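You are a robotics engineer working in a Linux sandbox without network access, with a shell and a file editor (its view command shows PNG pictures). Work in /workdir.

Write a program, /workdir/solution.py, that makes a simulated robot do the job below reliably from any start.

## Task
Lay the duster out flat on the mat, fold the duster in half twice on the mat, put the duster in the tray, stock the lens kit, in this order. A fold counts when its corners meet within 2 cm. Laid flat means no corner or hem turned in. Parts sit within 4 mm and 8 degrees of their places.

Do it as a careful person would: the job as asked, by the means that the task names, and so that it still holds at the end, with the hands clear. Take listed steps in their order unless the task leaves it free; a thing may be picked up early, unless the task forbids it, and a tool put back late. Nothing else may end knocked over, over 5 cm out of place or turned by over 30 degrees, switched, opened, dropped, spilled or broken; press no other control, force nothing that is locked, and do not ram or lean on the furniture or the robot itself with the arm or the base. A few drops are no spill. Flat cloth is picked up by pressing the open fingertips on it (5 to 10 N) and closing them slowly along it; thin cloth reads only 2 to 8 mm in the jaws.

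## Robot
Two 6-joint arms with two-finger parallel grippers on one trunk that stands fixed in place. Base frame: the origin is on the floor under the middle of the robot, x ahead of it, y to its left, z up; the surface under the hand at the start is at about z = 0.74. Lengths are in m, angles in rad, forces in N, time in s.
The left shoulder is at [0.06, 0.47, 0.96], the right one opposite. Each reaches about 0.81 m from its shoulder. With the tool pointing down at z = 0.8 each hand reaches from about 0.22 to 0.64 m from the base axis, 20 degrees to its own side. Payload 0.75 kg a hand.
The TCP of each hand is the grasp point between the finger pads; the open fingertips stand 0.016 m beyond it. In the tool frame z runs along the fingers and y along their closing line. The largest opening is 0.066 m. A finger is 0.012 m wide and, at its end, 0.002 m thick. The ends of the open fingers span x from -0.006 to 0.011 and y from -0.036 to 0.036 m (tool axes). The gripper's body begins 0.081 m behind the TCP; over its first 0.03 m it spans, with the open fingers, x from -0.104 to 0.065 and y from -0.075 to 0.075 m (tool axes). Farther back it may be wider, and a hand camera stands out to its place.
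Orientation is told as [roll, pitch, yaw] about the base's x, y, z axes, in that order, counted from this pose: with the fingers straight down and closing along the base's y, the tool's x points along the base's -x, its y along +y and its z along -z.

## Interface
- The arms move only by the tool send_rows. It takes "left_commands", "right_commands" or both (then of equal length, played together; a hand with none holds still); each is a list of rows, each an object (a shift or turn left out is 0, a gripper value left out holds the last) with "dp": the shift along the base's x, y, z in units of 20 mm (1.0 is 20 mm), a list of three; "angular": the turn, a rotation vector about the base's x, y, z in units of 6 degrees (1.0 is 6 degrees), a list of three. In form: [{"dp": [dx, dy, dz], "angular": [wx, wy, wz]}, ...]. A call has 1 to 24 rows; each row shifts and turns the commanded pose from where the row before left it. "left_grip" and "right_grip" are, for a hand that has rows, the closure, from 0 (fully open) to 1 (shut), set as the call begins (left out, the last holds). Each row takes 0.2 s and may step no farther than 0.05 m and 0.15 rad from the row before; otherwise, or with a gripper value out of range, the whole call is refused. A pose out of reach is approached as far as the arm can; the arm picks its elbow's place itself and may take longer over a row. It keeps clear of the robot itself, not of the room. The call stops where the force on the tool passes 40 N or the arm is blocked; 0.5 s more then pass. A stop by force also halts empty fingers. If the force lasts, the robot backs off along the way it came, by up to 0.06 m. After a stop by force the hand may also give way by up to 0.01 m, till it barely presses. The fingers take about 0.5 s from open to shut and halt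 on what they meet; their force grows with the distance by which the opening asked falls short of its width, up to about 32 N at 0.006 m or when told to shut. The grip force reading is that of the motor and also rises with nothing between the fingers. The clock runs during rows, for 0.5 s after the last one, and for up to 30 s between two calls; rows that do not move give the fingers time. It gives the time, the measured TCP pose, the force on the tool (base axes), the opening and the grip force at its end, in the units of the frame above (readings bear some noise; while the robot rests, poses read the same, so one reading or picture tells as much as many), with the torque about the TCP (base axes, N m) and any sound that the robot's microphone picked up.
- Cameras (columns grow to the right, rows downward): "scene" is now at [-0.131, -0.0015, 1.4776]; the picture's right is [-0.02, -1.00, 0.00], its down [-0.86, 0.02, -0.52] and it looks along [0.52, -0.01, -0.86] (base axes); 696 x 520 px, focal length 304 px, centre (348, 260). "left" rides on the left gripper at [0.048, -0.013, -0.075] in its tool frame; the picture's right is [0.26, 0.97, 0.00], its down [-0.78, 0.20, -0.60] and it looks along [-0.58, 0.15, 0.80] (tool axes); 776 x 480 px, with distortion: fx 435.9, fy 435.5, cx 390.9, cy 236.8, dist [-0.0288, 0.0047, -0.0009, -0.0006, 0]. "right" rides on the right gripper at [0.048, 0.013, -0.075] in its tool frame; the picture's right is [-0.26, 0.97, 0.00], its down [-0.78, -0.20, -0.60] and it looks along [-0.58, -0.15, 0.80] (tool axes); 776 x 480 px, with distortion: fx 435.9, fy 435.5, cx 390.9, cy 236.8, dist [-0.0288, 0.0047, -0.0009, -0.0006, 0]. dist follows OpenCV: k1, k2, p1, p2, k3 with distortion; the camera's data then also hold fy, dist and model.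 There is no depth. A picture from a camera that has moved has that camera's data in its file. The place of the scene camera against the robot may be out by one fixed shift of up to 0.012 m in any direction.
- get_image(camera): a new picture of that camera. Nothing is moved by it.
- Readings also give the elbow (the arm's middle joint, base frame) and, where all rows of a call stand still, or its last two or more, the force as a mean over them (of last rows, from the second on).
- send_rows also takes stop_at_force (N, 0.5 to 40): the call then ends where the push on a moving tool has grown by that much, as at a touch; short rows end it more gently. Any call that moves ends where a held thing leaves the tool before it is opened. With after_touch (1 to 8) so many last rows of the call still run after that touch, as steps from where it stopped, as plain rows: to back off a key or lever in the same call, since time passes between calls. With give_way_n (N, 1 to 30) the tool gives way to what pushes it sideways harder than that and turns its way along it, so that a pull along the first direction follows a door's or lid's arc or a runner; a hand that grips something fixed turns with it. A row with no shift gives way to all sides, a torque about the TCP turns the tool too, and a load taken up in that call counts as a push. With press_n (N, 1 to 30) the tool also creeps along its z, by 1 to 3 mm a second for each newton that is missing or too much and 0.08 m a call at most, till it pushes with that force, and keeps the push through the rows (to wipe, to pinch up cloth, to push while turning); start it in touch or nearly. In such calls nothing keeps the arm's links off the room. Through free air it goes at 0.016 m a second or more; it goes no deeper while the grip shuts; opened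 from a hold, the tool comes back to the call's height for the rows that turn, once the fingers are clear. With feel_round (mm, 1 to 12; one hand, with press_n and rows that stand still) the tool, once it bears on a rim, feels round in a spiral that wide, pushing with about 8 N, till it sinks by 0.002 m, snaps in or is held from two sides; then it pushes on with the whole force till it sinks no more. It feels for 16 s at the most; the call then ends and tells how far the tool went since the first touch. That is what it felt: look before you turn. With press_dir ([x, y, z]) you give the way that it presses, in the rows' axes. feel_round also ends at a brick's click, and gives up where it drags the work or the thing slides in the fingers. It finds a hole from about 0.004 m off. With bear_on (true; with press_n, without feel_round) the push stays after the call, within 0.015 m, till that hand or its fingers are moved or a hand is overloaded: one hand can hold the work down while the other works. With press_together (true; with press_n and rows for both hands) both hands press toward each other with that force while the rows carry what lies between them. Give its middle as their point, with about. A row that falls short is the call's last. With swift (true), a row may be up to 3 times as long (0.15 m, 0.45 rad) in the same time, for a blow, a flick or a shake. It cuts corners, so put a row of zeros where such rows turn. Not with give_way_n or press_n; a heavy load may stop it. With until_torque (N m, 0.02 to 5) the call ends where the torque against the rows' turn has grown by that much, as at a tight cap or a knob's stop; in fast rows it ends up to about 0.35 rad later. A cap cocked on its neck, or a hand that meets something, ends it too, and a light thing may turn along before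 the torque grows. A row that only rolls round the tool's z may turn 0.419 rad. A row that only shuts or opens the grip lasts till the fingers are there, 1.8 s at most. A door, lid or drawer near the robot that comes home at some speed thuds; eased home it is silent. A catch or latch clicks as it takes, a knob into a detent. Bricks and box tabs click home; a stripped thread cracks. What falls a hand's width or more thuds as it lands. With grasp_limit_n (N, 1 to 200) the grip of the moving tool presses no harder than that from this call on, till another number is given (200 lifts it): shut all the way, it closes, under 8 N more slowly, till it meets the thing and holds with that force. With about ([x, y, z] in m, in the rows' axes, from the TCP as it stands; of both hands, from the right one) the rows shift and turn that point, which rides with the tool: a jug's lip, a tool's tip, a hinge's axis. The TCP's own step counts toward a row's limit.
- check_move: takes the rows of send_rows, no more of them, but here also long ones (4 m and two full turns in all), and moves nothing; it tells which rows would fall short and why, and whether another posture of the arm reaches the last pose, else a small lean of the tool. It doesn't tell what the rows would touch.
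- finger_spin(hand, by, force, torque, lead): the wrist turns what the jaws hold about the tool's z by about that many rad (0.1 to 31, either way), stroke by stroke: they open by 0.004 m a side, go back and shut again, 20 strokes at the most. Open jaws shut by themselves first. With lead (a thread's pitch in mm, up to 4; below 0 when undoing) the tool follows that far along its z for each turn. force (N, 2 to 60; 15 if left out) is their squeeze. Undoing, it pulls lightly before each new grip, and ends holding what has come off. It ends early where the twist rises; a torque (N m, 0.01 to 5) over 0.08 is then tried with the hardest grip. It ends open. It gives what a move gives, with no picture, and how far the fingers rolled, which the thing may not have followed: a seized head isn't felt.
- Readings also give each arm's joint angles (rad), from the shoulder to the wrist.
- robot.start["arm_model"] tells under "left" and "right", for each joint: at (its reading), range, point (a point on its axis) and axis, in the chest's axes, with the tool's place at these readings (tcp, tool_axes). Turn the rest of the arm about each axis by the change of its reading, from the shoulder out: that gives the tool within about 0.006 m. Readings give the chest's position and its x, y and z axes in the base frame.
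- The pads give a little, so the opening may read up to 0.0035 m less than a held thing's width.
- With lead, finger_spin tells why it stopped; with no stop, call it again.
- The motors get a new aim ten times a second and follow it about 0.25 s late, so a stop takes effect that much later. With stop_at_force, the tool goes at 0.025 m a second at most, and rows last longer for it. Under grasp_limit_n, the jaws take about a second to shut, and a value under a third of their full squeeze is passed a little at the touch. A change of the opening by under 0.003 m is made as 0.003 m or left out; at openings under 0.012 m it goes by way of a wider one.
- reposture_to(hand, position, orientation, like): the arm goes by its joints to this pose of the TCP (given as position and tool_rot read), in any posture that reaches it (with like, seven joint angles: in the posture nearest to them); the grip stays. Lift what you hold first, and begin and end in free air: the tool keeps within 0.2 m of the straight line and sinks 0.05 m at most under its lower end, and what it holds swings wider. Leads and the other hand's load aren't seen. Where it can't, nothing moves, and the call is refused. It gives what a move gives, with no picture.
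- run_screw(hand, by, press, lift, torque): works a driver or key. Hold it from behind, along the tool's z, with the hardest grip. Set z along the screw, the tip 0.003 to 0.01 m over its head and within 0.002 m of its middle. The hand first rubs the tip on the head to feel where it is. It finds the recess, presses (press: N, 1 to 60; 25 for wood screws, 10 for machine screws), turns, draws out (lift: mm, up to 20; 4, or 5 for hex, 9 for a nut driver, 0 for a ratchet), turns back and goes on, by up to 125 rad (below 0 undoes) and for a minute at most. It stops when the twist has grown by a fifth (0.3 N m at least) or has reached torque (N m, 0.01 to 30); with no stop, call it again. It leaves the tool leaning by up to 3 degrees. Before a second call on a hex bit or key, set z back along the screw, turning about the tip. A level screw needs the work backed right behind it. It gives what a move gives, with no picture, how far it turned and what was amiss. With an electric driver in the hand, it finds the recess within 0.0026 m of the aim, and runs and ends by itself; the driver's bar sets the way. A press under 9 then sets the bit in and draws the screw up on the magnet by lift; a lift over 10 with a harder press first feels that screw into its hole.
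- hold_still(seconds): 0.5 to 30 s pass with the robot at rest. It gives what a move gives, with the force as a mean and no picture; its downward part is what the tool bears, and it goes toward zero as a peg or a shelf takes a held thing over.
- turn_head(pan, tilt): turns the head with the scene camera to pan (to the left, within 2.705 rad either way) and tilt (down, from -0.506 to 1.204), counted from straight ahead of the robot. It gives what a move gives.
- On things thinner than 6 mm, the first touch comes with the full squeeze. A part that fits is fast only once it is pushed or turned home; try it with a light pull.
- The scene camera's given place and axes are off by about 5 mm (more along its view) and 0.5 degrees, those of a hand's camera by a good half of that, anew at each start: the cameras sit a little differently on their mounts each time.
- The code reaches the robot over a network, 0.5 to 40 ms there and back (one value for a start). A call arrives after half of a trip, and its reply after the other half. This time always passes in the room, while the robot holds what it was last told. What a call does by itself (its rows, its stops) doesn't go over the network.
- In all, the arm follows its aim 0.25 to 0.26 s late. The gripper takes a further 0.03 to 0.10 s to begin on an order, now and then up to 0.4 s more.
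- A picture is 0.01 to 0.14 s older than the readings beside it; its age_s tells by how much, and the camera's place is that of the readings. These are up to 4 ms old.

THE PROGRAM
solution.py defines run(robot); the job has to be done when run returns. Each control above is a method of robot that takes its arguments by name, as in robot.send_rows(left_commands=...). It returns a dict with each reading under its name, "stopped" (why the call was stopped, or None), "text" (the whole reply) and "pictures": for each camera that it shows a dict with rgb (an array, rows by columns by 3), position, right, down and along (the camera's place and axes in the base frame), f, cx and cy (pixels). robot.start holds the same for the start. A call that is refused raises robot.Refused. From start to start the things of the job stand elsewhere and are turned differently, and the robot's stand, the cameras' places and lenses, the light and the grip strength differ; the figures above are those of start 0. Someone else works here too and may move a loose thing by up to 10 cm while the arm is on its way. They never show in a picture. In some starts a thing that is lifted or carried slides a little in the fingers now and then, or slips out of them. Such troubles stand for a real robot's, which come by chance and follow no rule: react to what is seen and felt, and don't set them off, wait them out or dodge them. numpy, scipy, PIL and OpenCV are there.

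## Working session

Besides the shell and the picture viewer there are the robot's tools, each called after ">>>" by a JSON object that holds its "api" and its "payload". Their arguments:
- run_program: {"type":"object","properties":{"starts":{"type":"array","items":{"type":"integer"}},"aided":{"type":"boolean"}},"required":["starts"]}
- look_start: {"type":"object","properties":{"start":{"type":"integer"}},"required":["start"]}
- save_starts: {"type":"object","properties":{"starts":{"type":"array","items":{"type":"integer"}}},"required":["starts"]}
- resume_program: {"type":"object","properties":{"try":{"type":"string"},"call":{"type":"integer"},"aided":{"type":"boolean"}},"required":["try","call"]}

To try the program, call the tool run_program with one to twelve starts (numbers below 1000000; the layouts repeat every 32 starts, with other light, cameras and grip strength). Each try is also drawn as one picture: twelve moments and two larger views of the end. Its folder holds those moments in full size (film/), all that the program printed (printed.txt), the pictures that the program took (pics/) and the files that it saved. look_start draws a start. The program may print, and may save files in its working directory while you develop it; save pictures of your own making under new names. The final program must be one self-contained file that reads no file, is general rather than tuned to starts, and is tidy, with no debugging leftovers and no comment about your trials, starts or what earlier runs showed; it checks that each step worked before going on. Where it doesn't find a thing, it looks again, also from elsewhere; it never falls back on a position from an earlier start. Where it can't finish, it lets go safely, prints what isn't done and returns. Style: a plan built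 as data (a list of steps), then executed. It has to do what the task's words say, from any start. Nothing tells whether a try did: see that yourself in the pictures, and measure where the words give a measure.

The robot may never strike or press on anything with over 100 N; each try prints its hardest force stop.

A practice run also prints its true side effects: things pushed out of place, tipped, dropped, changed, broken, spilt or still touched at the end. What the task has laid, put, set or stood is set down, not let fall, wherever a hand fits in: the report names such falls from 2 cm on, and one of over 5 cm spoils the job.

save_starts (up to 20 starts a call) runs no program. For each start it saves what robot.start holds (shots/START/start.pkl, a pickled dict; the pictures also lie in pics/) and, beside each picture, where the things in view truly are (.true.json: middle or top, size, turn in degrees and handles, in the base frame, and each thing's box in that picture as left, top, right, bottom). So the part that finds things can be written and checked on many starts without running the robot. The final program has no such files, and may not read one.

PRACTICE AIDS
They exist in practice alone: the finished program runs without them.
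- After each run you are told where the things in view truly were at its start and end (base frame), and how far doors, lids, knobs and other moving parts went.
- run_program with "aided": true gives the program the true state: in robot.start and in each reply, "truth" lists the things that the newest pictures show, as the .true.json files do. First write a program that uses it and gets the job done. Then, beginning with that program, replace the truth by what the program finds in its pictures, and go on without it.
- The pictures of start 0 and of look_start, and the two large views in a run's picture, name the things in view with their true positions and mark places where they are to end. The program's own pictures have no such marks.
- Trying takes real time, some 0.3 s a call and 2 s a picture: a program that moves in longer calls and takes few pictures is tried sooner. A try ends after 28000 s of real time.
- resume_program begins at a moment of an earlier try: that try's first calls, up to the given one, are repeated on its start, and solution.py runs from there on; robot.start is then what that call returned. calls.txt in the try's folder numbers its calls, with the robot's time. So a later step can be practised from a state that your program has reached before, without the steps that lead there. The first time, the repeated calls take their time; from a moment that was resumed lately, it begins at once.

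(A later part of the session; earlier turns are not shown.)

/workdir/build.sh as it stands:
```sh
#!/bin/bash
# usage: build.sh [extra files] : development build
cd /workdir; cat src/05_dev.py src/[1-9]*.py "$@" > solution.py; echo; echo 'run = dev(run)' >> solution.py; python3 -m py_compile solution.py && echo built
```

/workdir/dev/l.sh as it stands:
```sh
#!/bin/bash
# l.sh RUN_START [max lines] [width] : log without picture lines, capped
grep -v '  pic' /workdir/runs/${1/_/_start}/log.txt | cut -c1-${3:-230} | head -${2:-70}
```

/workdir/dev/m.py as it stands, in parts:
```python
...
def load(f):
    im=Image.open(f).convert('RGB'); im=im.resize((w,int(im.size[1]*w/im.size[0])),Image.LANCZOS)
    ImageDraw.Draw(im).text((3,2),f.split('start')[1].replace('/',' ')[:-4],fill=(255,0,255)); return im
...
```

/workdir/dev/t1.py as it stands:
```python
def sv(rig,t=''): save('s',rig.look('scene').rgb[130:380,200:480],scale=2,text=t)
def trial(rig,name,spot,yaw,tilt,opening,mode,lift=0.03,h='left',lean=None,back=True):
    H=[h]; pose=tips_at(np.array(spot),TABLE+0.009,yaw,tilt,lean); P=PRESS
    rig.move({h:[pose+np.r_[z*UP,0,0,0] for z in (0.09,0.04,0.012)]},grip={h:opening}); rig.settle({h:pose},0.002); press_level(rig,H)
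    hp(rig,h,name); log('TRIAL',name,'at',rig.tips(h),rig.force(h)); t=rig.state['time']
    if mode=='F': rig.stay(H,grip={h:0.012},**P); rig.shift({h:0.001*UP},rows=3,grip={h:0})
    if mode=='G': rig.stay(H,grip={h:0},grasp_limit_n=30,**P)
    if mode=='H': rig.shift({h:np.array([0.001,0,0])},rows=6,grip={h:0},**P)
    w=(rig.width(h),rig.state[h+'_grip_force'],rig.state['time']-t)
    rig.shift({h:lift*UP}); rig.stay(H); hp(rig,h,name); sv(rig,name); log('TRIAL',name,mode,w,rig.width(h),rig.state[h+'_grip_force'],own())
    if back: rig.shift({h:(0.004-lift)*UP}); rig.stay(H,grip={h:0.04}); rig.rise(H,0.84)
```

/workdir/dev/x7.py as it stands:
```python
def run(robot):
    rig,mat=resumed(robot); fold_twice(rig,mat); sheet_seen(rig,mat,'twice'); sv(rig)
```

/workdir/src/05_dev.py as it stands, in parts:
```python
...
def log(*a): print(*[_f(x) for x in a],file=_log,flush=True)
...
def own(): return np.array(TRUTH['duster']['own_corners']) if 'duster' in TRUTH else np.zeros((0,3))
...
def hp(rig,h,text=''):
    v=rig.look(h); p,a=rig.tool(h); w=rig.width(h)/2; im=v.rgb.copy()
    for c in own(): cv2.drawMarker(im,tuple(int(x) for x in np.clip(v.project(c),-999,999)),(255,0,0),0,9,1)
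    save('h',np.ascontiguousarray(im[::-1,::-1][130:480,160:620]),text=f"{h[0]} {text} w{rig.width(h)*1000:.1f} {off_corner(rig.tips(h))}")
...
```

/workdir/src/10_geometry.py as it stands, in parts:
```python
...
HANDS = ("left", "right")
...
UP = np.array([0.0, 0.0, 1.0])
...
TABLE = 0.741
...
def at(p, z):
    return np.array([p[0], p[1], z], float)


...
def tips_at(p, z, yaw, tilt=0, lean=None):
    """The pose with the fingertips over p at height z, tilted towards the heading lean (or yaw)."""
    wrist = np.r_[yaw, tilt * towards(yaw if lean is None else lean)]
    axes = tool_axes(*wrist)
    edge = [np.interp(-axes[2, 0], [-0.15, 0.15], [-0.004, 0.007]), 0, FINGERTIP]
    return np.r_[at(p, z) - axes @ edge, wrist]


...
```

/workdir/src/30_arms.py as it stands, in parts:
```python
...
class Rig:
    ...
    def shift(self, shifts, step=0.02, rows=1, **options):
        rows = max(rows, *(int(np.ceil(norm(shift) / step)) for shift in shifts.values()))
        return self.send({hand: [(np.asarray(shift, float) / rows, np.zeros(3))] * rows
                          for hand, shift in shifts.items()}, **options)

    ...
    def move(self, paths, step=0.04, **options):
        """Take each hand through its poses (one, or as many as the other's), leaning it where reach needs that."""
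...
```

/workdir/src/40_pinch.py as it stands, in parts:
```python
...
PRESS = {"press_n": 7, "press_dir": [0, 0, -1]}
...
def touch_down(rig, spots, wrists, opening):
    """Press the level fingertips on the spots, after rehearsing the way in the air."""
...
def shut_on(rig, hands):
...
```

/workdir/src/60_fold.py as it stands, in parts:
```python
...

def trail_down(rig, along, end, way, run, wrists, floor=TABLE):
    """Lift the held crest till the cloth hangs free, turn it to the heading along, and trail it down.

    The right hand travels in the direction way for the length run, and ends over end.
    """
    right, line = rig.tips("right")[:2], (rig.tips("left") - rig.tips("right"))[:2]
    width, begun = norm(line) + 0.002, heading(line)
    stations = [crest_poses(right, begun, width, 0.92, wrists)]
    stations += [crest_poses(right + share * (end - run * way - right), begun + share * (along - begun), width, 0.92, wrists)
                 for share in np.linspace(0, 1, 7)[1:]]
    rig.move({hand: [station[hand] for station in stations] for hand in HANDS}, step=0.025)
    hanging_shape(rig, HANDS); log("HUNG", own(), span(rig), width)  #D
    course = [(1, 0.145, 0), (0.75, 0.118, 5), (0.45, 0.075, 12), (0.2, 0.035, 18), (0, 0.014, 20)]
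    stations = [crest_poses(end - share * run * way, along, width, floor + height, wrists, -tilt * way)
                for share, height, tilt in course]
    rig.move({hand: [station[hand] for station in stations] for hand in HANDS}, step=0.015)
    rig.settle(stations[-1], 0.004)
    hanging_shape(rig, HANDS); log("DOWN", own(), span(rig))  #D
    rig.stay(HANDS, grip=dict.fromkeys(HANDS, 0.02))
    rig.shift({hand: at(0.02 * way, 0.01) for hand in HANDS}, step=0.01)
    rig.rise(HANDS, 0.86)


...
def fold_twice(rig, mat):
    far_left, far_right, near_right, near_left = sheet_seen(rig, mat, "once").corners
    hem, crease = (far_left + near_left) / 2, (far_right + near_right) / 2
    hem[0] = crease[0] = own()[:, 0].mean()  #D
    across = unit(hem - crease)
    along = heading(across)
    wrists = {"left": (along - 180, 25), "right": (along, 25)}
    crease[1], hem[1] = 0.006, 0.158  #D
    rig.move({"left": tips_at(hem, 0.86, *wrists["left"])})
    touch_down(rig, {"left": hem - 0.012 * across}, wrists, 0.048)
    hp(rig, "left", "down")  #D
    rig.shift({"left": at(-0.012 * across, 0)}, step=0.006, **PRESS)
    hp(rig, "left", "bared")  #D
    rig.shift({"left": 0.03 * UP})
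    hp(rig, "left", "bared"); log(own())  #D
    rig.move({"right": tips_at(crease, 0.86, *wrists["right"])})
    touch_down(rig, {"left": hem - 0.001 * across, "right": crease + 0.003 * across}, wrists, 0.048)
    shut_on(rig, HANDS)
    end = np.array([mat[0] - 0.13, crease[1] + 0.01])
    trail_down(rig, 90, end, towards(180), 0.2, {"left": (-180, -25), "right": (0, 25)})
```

View /workdir/pics/a.png

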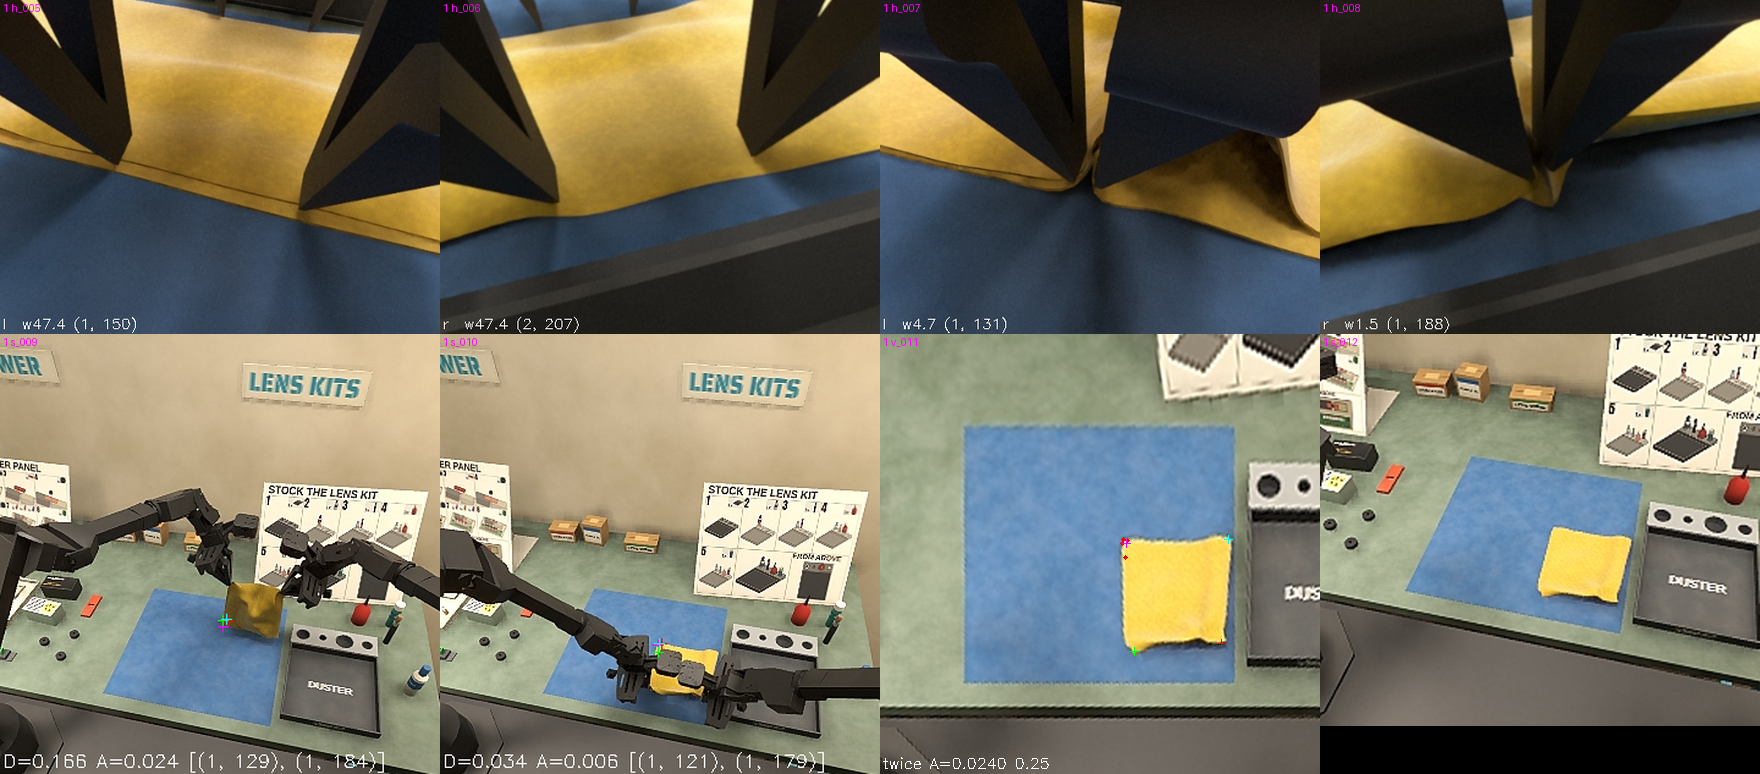

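```bash
cd /workdir; python3 - <<'E'
p='src/60_fold.py'; s=open(p).read()
a=s.index('    wrists = {"left": (along - 180, 25)'); b=s.index('    end = np.array([mat[0] - 0.13')
s=s[:a]+'''    wrists = {"left": (along - 180, 30), "right": (along, 30)}
    crease[1], hem[1] = 0.006, 0.158  #D
    rig.move({"left": tips_at(hem + 0.03 * across, 0.86, *wrists["left"]), "right": tips_at(crease, 0.86, *wrists["right"])})
    rig.move({"left": tips_at(hem + 0.02 * across, 0.77, *wrists["left"])}, grip={"left": 0.048})
    touch_down(rig, {"right": crease + 0.035 * across}, wrists, 0.066)
    hp(rig, "left", "down")  #D
    rig.shift({"right": at(-0.009 * across, 0)}, step=0.006, **PRESS)
    hp(rig, "left", "bared")  #D
    rig.shift({"right": 0.035 * UP})
    hp(rig, "left", "bared"); log(own())  #D
    touch_down(rig, {"left": hem - 0.001 * across, "right": crease + 0.000 * across}, wrists, 0.044)
    shut_on(rig, HANDS)
'''+s[b:]
s=s.replace('{"left": (-180, -25), "right": (0, 25)}','{"left": (-180, -32), "right": (0, 32)}, 8')
s=s.replace("def trail_down(rig, along, end, way, run, wrists, floor=TABLE):","def trail_down(rig, along, end, way, run, wrists, over=20, floor=TABLE):").replace("-tilt * way)","-tilt * way * over / 20)")
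open(p,'w').write(s)
E
./build.sh dev/c.py dev/t1.py dev/x7.py
```

```text
built
```

>>> {"api": "resume_program", "payload": {"try": "030_start1", "call": 165, "aided": true}}

```text
start 1: the program ran to its end; ended at 291 s after 38 calls; force stops 0; side effects: none; picture: runs/035_start1/film.png
truly, at the start (base frame, m): duster middle [0.448, 0.166, 0.763], its own corners [[0.369, 0.222, 0.741], [0.459, 0.182, 0.742], [0.532, 0.06, 0.741], [0.54, 0.192, 0.742]], 20% lying open; mat top [0.463, 0.189, 0.741], turned -90.0 degrees; tray top [0.403, -0.136, 0.744], turned -90.0 degrees; lens spray bottle middle [0.439, -0.324, 0.788], turned 95.0 degrees; lens brush middle [0.584, -0.278, 0.79], turned -62.0 degrees; air blower middle [0.647, -0.208, 0.79], turned 89.0 degrees; swab tube middle [0.651, -0.292, 0.78], turned 47.0 degrees; tray middle [0.435, -0.136, 0.752], turned -90.0 degrees
truly, at the end (base frame, m): duster middle [0.413, 0.061, 0.752], its own corners [[0.449, 0.092, 0.741], [0.464, 0.156, 0.741], [0.469, 0.161, 0.742], [0.524, 0.045, 0.746]], 30% lying open; mat top [0.463, 0.189, 0.741], turned -90.0 degrees; tray top [0.403, -0.138, 0.744], turned -91.0 degrees; lens spray bottle middle [0.439, -0.324, 0.788], turned 95.0 degrees; lens brush middle [0.584, -0.278, 0.79], turned -62.0 degrees; air blower middle [0.647, -0.208, 0.79], turned 89.0 degrees; swab tube middle [0.651, -0.292, 0.78], turned 47.0 degrees; thumb nut middle [0.348, 0.534, 0.747], turned -90.0 degrees; thumb nut middle [0.423, 0.534, 0.747], turned -90.0 degrees; thumb nut middle [0.383, 0.599, 0.747], turned -90.0 degrees; screw terminal middle [0.323, 0.684, 0.756], turned -90.0 degrees; screw terminal middle [0.323, 0.716, 0.756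], turned -90.0 degrees; supply module middle [0.473, 0.644, 0.761], turned -95.0 degrees; clamp bar middle [0.538, 0.539, 0.744], turned 0.0 degrees; tray middle [0.435, -0.138, 0.752], turned -91.0 degrees
```

```bash
cd /workdir; dev/l.sh 035_1 60 250 | tail -30; python3 dev/m.py 035 4 440 h,s,v 2 13
```

```text
  > 5 248.3 r [0.441, 0.036, 0.78] [91, -1, 30] F[-2.2, -2.0, 1.0] w0.066/0.0  
  > 6 250.2 r [0.438, 0.043, 0.772] [91, 0, 30] F[-2.8, -3.3, 1.2] w0.066/0.0  
  > 7 252.1 r [0.444, 0.04, 0.776] [90, 0, 30] F[-2.1, -1.8, 0.7] w0.066/0.0  
  > 8 254.6 r [0.443, 0.04, 0.763] [90, 0, 30] F[-2.1, -2.9, 4.0] w0.066/0.1  
  > 9 255.9 r [0.443, 0.042, 0.763] [90, 0, 31] F[-4.5, -4.2, 7.6] w0.066/0.0  
TOUCH ['right', [-1.0, -3.0, -4.4], [-0.7, 0.2, -0.1], [-4.5, -4.2, 7.6]]
  > 11 256.9 r [0.443, 0.041, 0.763] [90, 1, 32] F[3.9, 5.4, 7.2] w0.0657/0.1  
  > 13 257.8 r [0.442, 0.029, 0.774] [90, -1, 30] F[3.1, 3.9, -1.5] w0.066/0.1  
[[0.284, 0.158, 0.747], [0.288, 0.157, 0.747], [0.597, 0.155, 0.745], [0.599, 0.158, 0.744]]
  > 15 259.0 l [0.442, 0.161, 0.779] [-90, 0, -30] F[-3.4, 1.1, 1.3] w0.044/0.1 r [0.446, 0.005, 0.792] [90, 0, 31] F[1.1, 1.9, 0.0] w0.044/0.0  
  > 16 260.9 l [0.443, 0.16, 0.773] [-90, 0, -30] F[-1.6, 0.9, 1.2] w0.044/0.1 r [0.441, 0.003, 0.776] [90, 0, 30] F[-2.4, -2.3, 1.6] w0.044/0.1  
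  > 17 262.8 l [0.441, 0.157, 0.774] [-90, 0, -30] F[-2.0, 1.3, 1.9] w0.044/0.0 r [0.441, 0.005, 0.774] [90, 0, 30] F[-2.3, -2.9, 1.2] w0.044/0.0  
  > 18 265.3 l [0.444, 0.157, 0.763] [-90, 0, -30] F[-3.4, 3.2, 6.3] w0.044/0.1 r [0.443, 0.005, 0.762] [90, 0, 30] F[-4.0, -4.2, 5.3] w0.0437/0.1  
  > 19 266.6 l [0.445, 0.157, 0.763] [-90, 0, -30] F[-3.8, 3.4, 9.0] w0.044/0.1 r [0.444, 0.006, 0.762] [90, 0, 31] F[-3.1, -3.5, 6.4] w0.0437/0.1  
TOUCH ['left', [-2.4, 2.2, -4.7], [0.5, 0.5, -0.0], [-3.8, 3.4, 9.0]] ['right', [-2.0, -2.2, -4.0], [-0.7, 0.1, 0.2], [-3.1, -3.5, 6.4]]
  > 22 272.2 l [0.446, 0.155, 0.763] [-90, 1, -31] F[-3.4, 2.5, 7.9] w0.0015/29.2 r [0.444, 0.012, 0.762] [90, 1, 31] F[-3.2, -1.7, 9.4] w0.0028/3.8  
  > 25 275.4 l [0.527, 0.147, 0.927] [-91, -1, -31] F[-4.3, 1.5, 0.5] w0.0015/29.6 r [0.529, 0.006, 0.919] [90, 10, 42] F[-3.1, -3.2, 0.3] w0.0015/33.0  
HUNG [[0.436, 0.083, 0.741], [0.488, 0.148, 0.77], [0.528, 0.152, 0.764], [0.522, 0.084, 0.744]] 0.1225 0.1281
  > 27 280.1 l [0.337, 0.149, 0.774] [-89, 8, -30] F[1.8, -1.8, -1.6] w0.0019/29.8 r [0.342, 0.007, 0.775] [89, 9, 32] F[3.5, 1.8, -0.4] w0.0019/33.1  
  > 28 280.8 l [0.329, 0.147, 0.772] [-89, 7, -30] F[3.1, -1.1, -1.3] w0.0019/29.6 r [0.329, 0.014, 0.774] [90, 9, 32] F[2.4, 0.2, 1.9] w0.0019/32.8  
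  > 29 281.6 l [0.328, 0.147, 0.772] [-90, 7, -30] F[2.1, -1.2, -0.7] w0.0019/30.0 r [0.328, 0.014, 0.774] [90, 8, 32] F[2.4, 0.4, 2.4] w0.0019/33.9  
  > 30 282.3 l [0.327, 0.147, 0.772] [-90, 6, -30] F[0.5, 0.0, -0.4] w0.0019/29.3 r [0.326, 0.013, 0.773] [91, 8, 32] F[1.5, -0.2, 3.3] w0.0019/33.6  
  > 31 283.0 l [0.329, 0.146, 0.773] [-90, 7, -31] F[0.8, 0.0, -0.3] w0.0019/29.3 r [0.326, 0.014, 0.774] [91, 8, 32] F[-0.3, -2.6, 3.5] w0.0019/32.8  
DOWN [[0.449, 0.092, 0.741], [0.464, 0.156, 0.741], [0.469, 0.161, 0.741], [0.524, 0.045, 0.746]] 0.1152
  > 33 284.9 l [0.328, 0.145, 0.773] [-90, 7, -30] F[0.4, 1.0, -0.3] w0.0198/0.0 r [0.329, 0.013, 0.775] [90, 8, 32] F[-0.2, 0.1, -0.7] w0.0198/0.0  
  > 34 286.0 l [0.308, 0.144, 0.78] [-90, 7, -30] F[1.2, -2.0, -1.6] w0.0198/0.0 r [0.303, 0.014, 0.77] [91, 7, 31] F[1.0, 2.5, -2.0] w0.0198/0.1  
  > 35 287.1 l [0.302, 0.149, 0.853] [-90, 5, -29] F[-0.5, 0.3, -1.8] w0.0198/0.1 r [0.302, 0.013, 0.855] [91, 6, 31] F[0.2, 0.9, -1.6] w0.0198/0.0  
  > 36 291.1 l [0.252, 0.443, 1.058] [-12, 10, 1] F[-0.7, 0.5, -2.4] w0.0198/0.1 r [0.251, -0.319, 1.07] [31, 11, 5] F[1.1, 1.2, 1.5] w0.0198/0.0  
TOP twice A=0.0295 [[[0.449, 0.092, 0.741], [0.464, 0.156, 0.741], [0.469, 0.161, 0.742], [0.524, 0.045, 0.746]], 0.3, 0.777]
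SHEET twice [[0.497, 0.161], [0.525, -0.041], [0.325, -0.005], [0.318, 0.154]] [0.204, 0.203, 0.16, 0.18] [0.031, 0.026, 0.013, 0.004] 0.0293 [[2, 28], [3, 86], [0, 158], [0, 146]]
(1760, 1214)
```

View /workdir/pics/a.png

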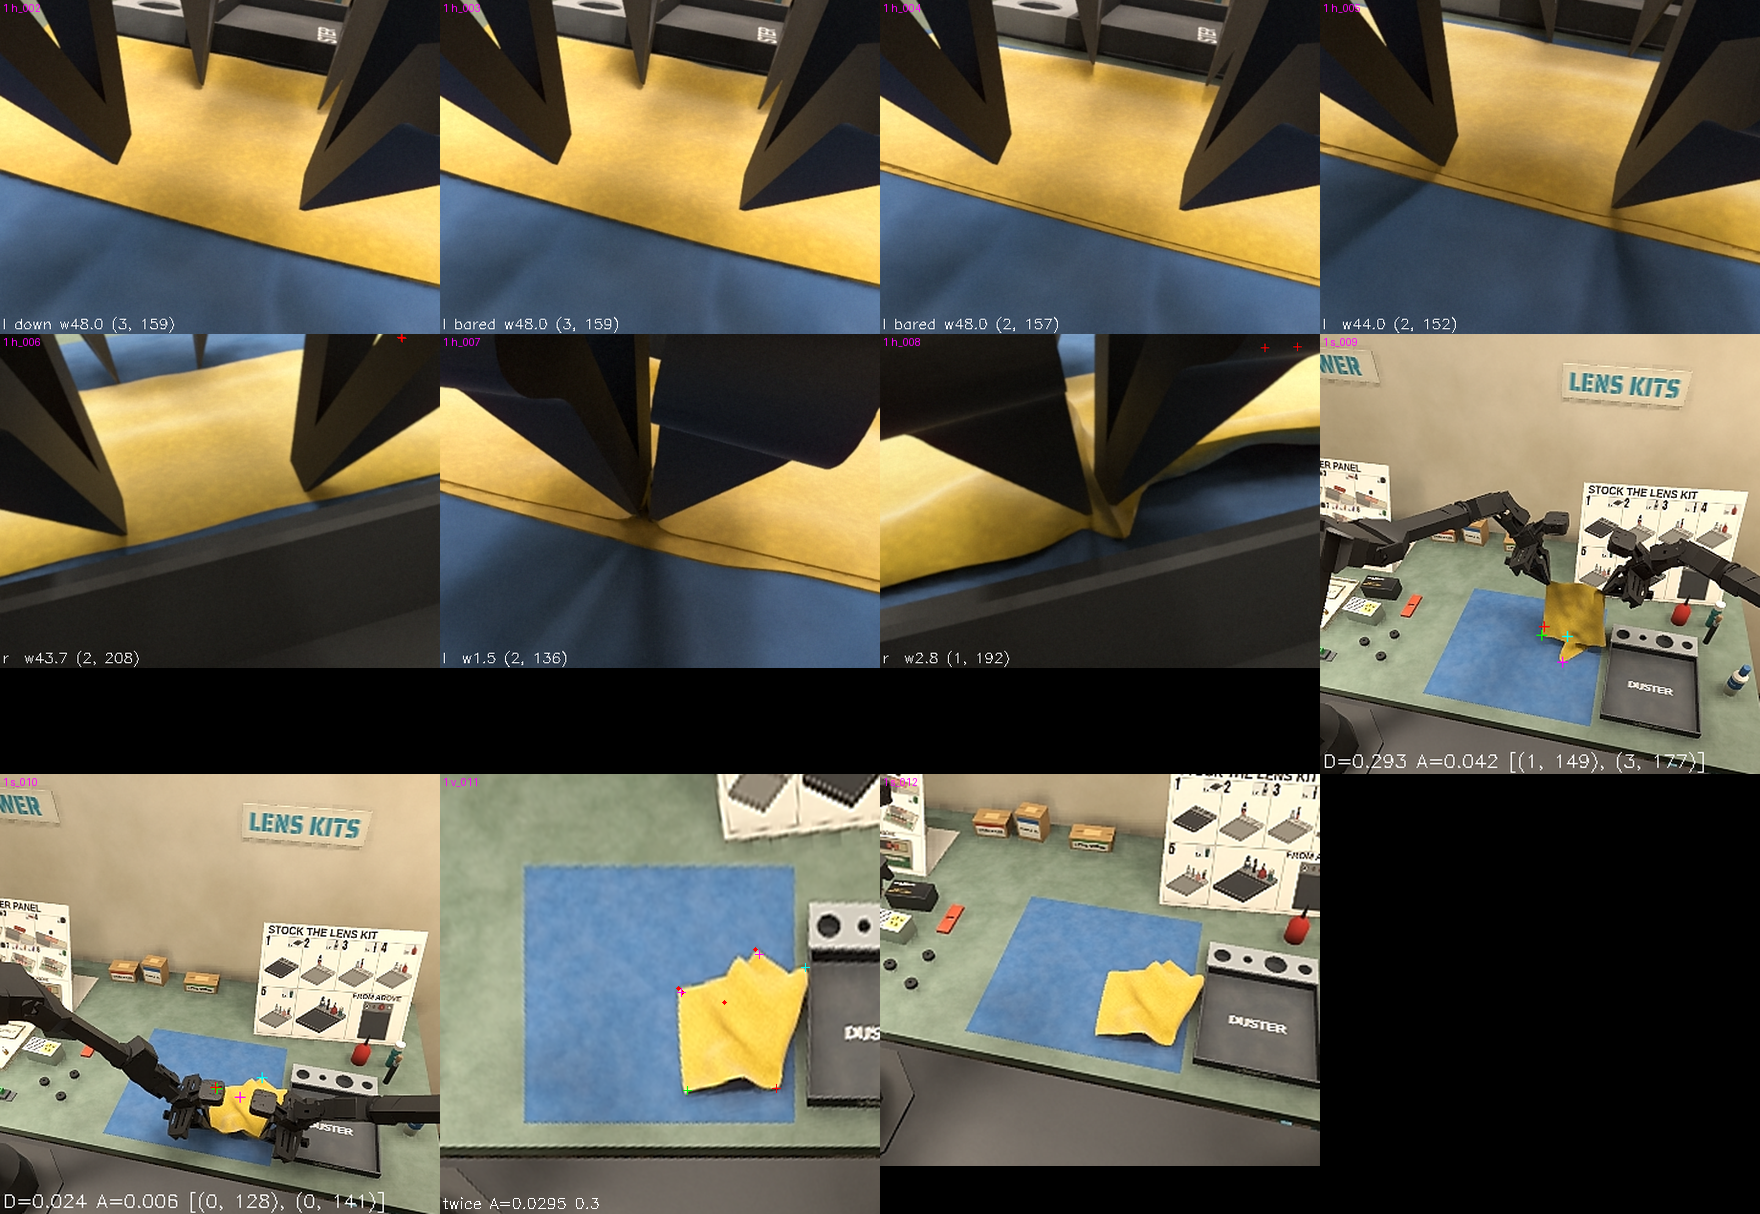

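```bash
cd /workdir; python3 - <<'E'
import pickle,numpy as np,cv2
ims=[]
for h in ('left','right'):
    st=np.array([pickle.load(open(f'shots/{s}/start.pkl','rb'))['pictures'][h]['rgb'] for s in range(32)])
    p=pickle.load(open('shots/0/start.pkl','rb'))['pictures'][h]; print({k:v for k,v in p.items() if k!='rgb'})
    ims.append(np.hstack([st[0],np.median(st,0).astype(np.uint8)]))
cv2.imwrite('pics/a.png',np.vstack(ims)[...,::-1])
E
```

```text
{'position': array([0.2391, 0.031 , 1.1318]), 'right': array([-0.251 ,  0.9677,  0.0211]), 'down': array([0.7829, 0.1901, 0.5924]), 'along': array([ 0.5693,  0.1652, -0.8054]), 'f': 435.9, 'cx': 390.9, 'cy': 236.8, 'fy': 435.5, 'dist': array([-0.0288,  0.0047, -0.0009, -0.0006,  0.    ]), 'model': 'radial', 'age_s': 0.015}
{'position': array([ 0.3744, -0.301 ,  1.0927]), 'right': array([ 0.2547,  0.967 , -0.0109]), 'down': array([ 0.7872, -0.2007,  0.5831]), 'along': array([ 0.5617, -0.1571, -0.8123]), 'f': 435.9, 'cx': 390.9, 'cy': 236.8, 'fy': 435.5, 'dist': array([-0.0288,  0.0047, -0.0009, -0.0006,  0.    ]), 'model': 'radial', 'age_s': 0.028}
```

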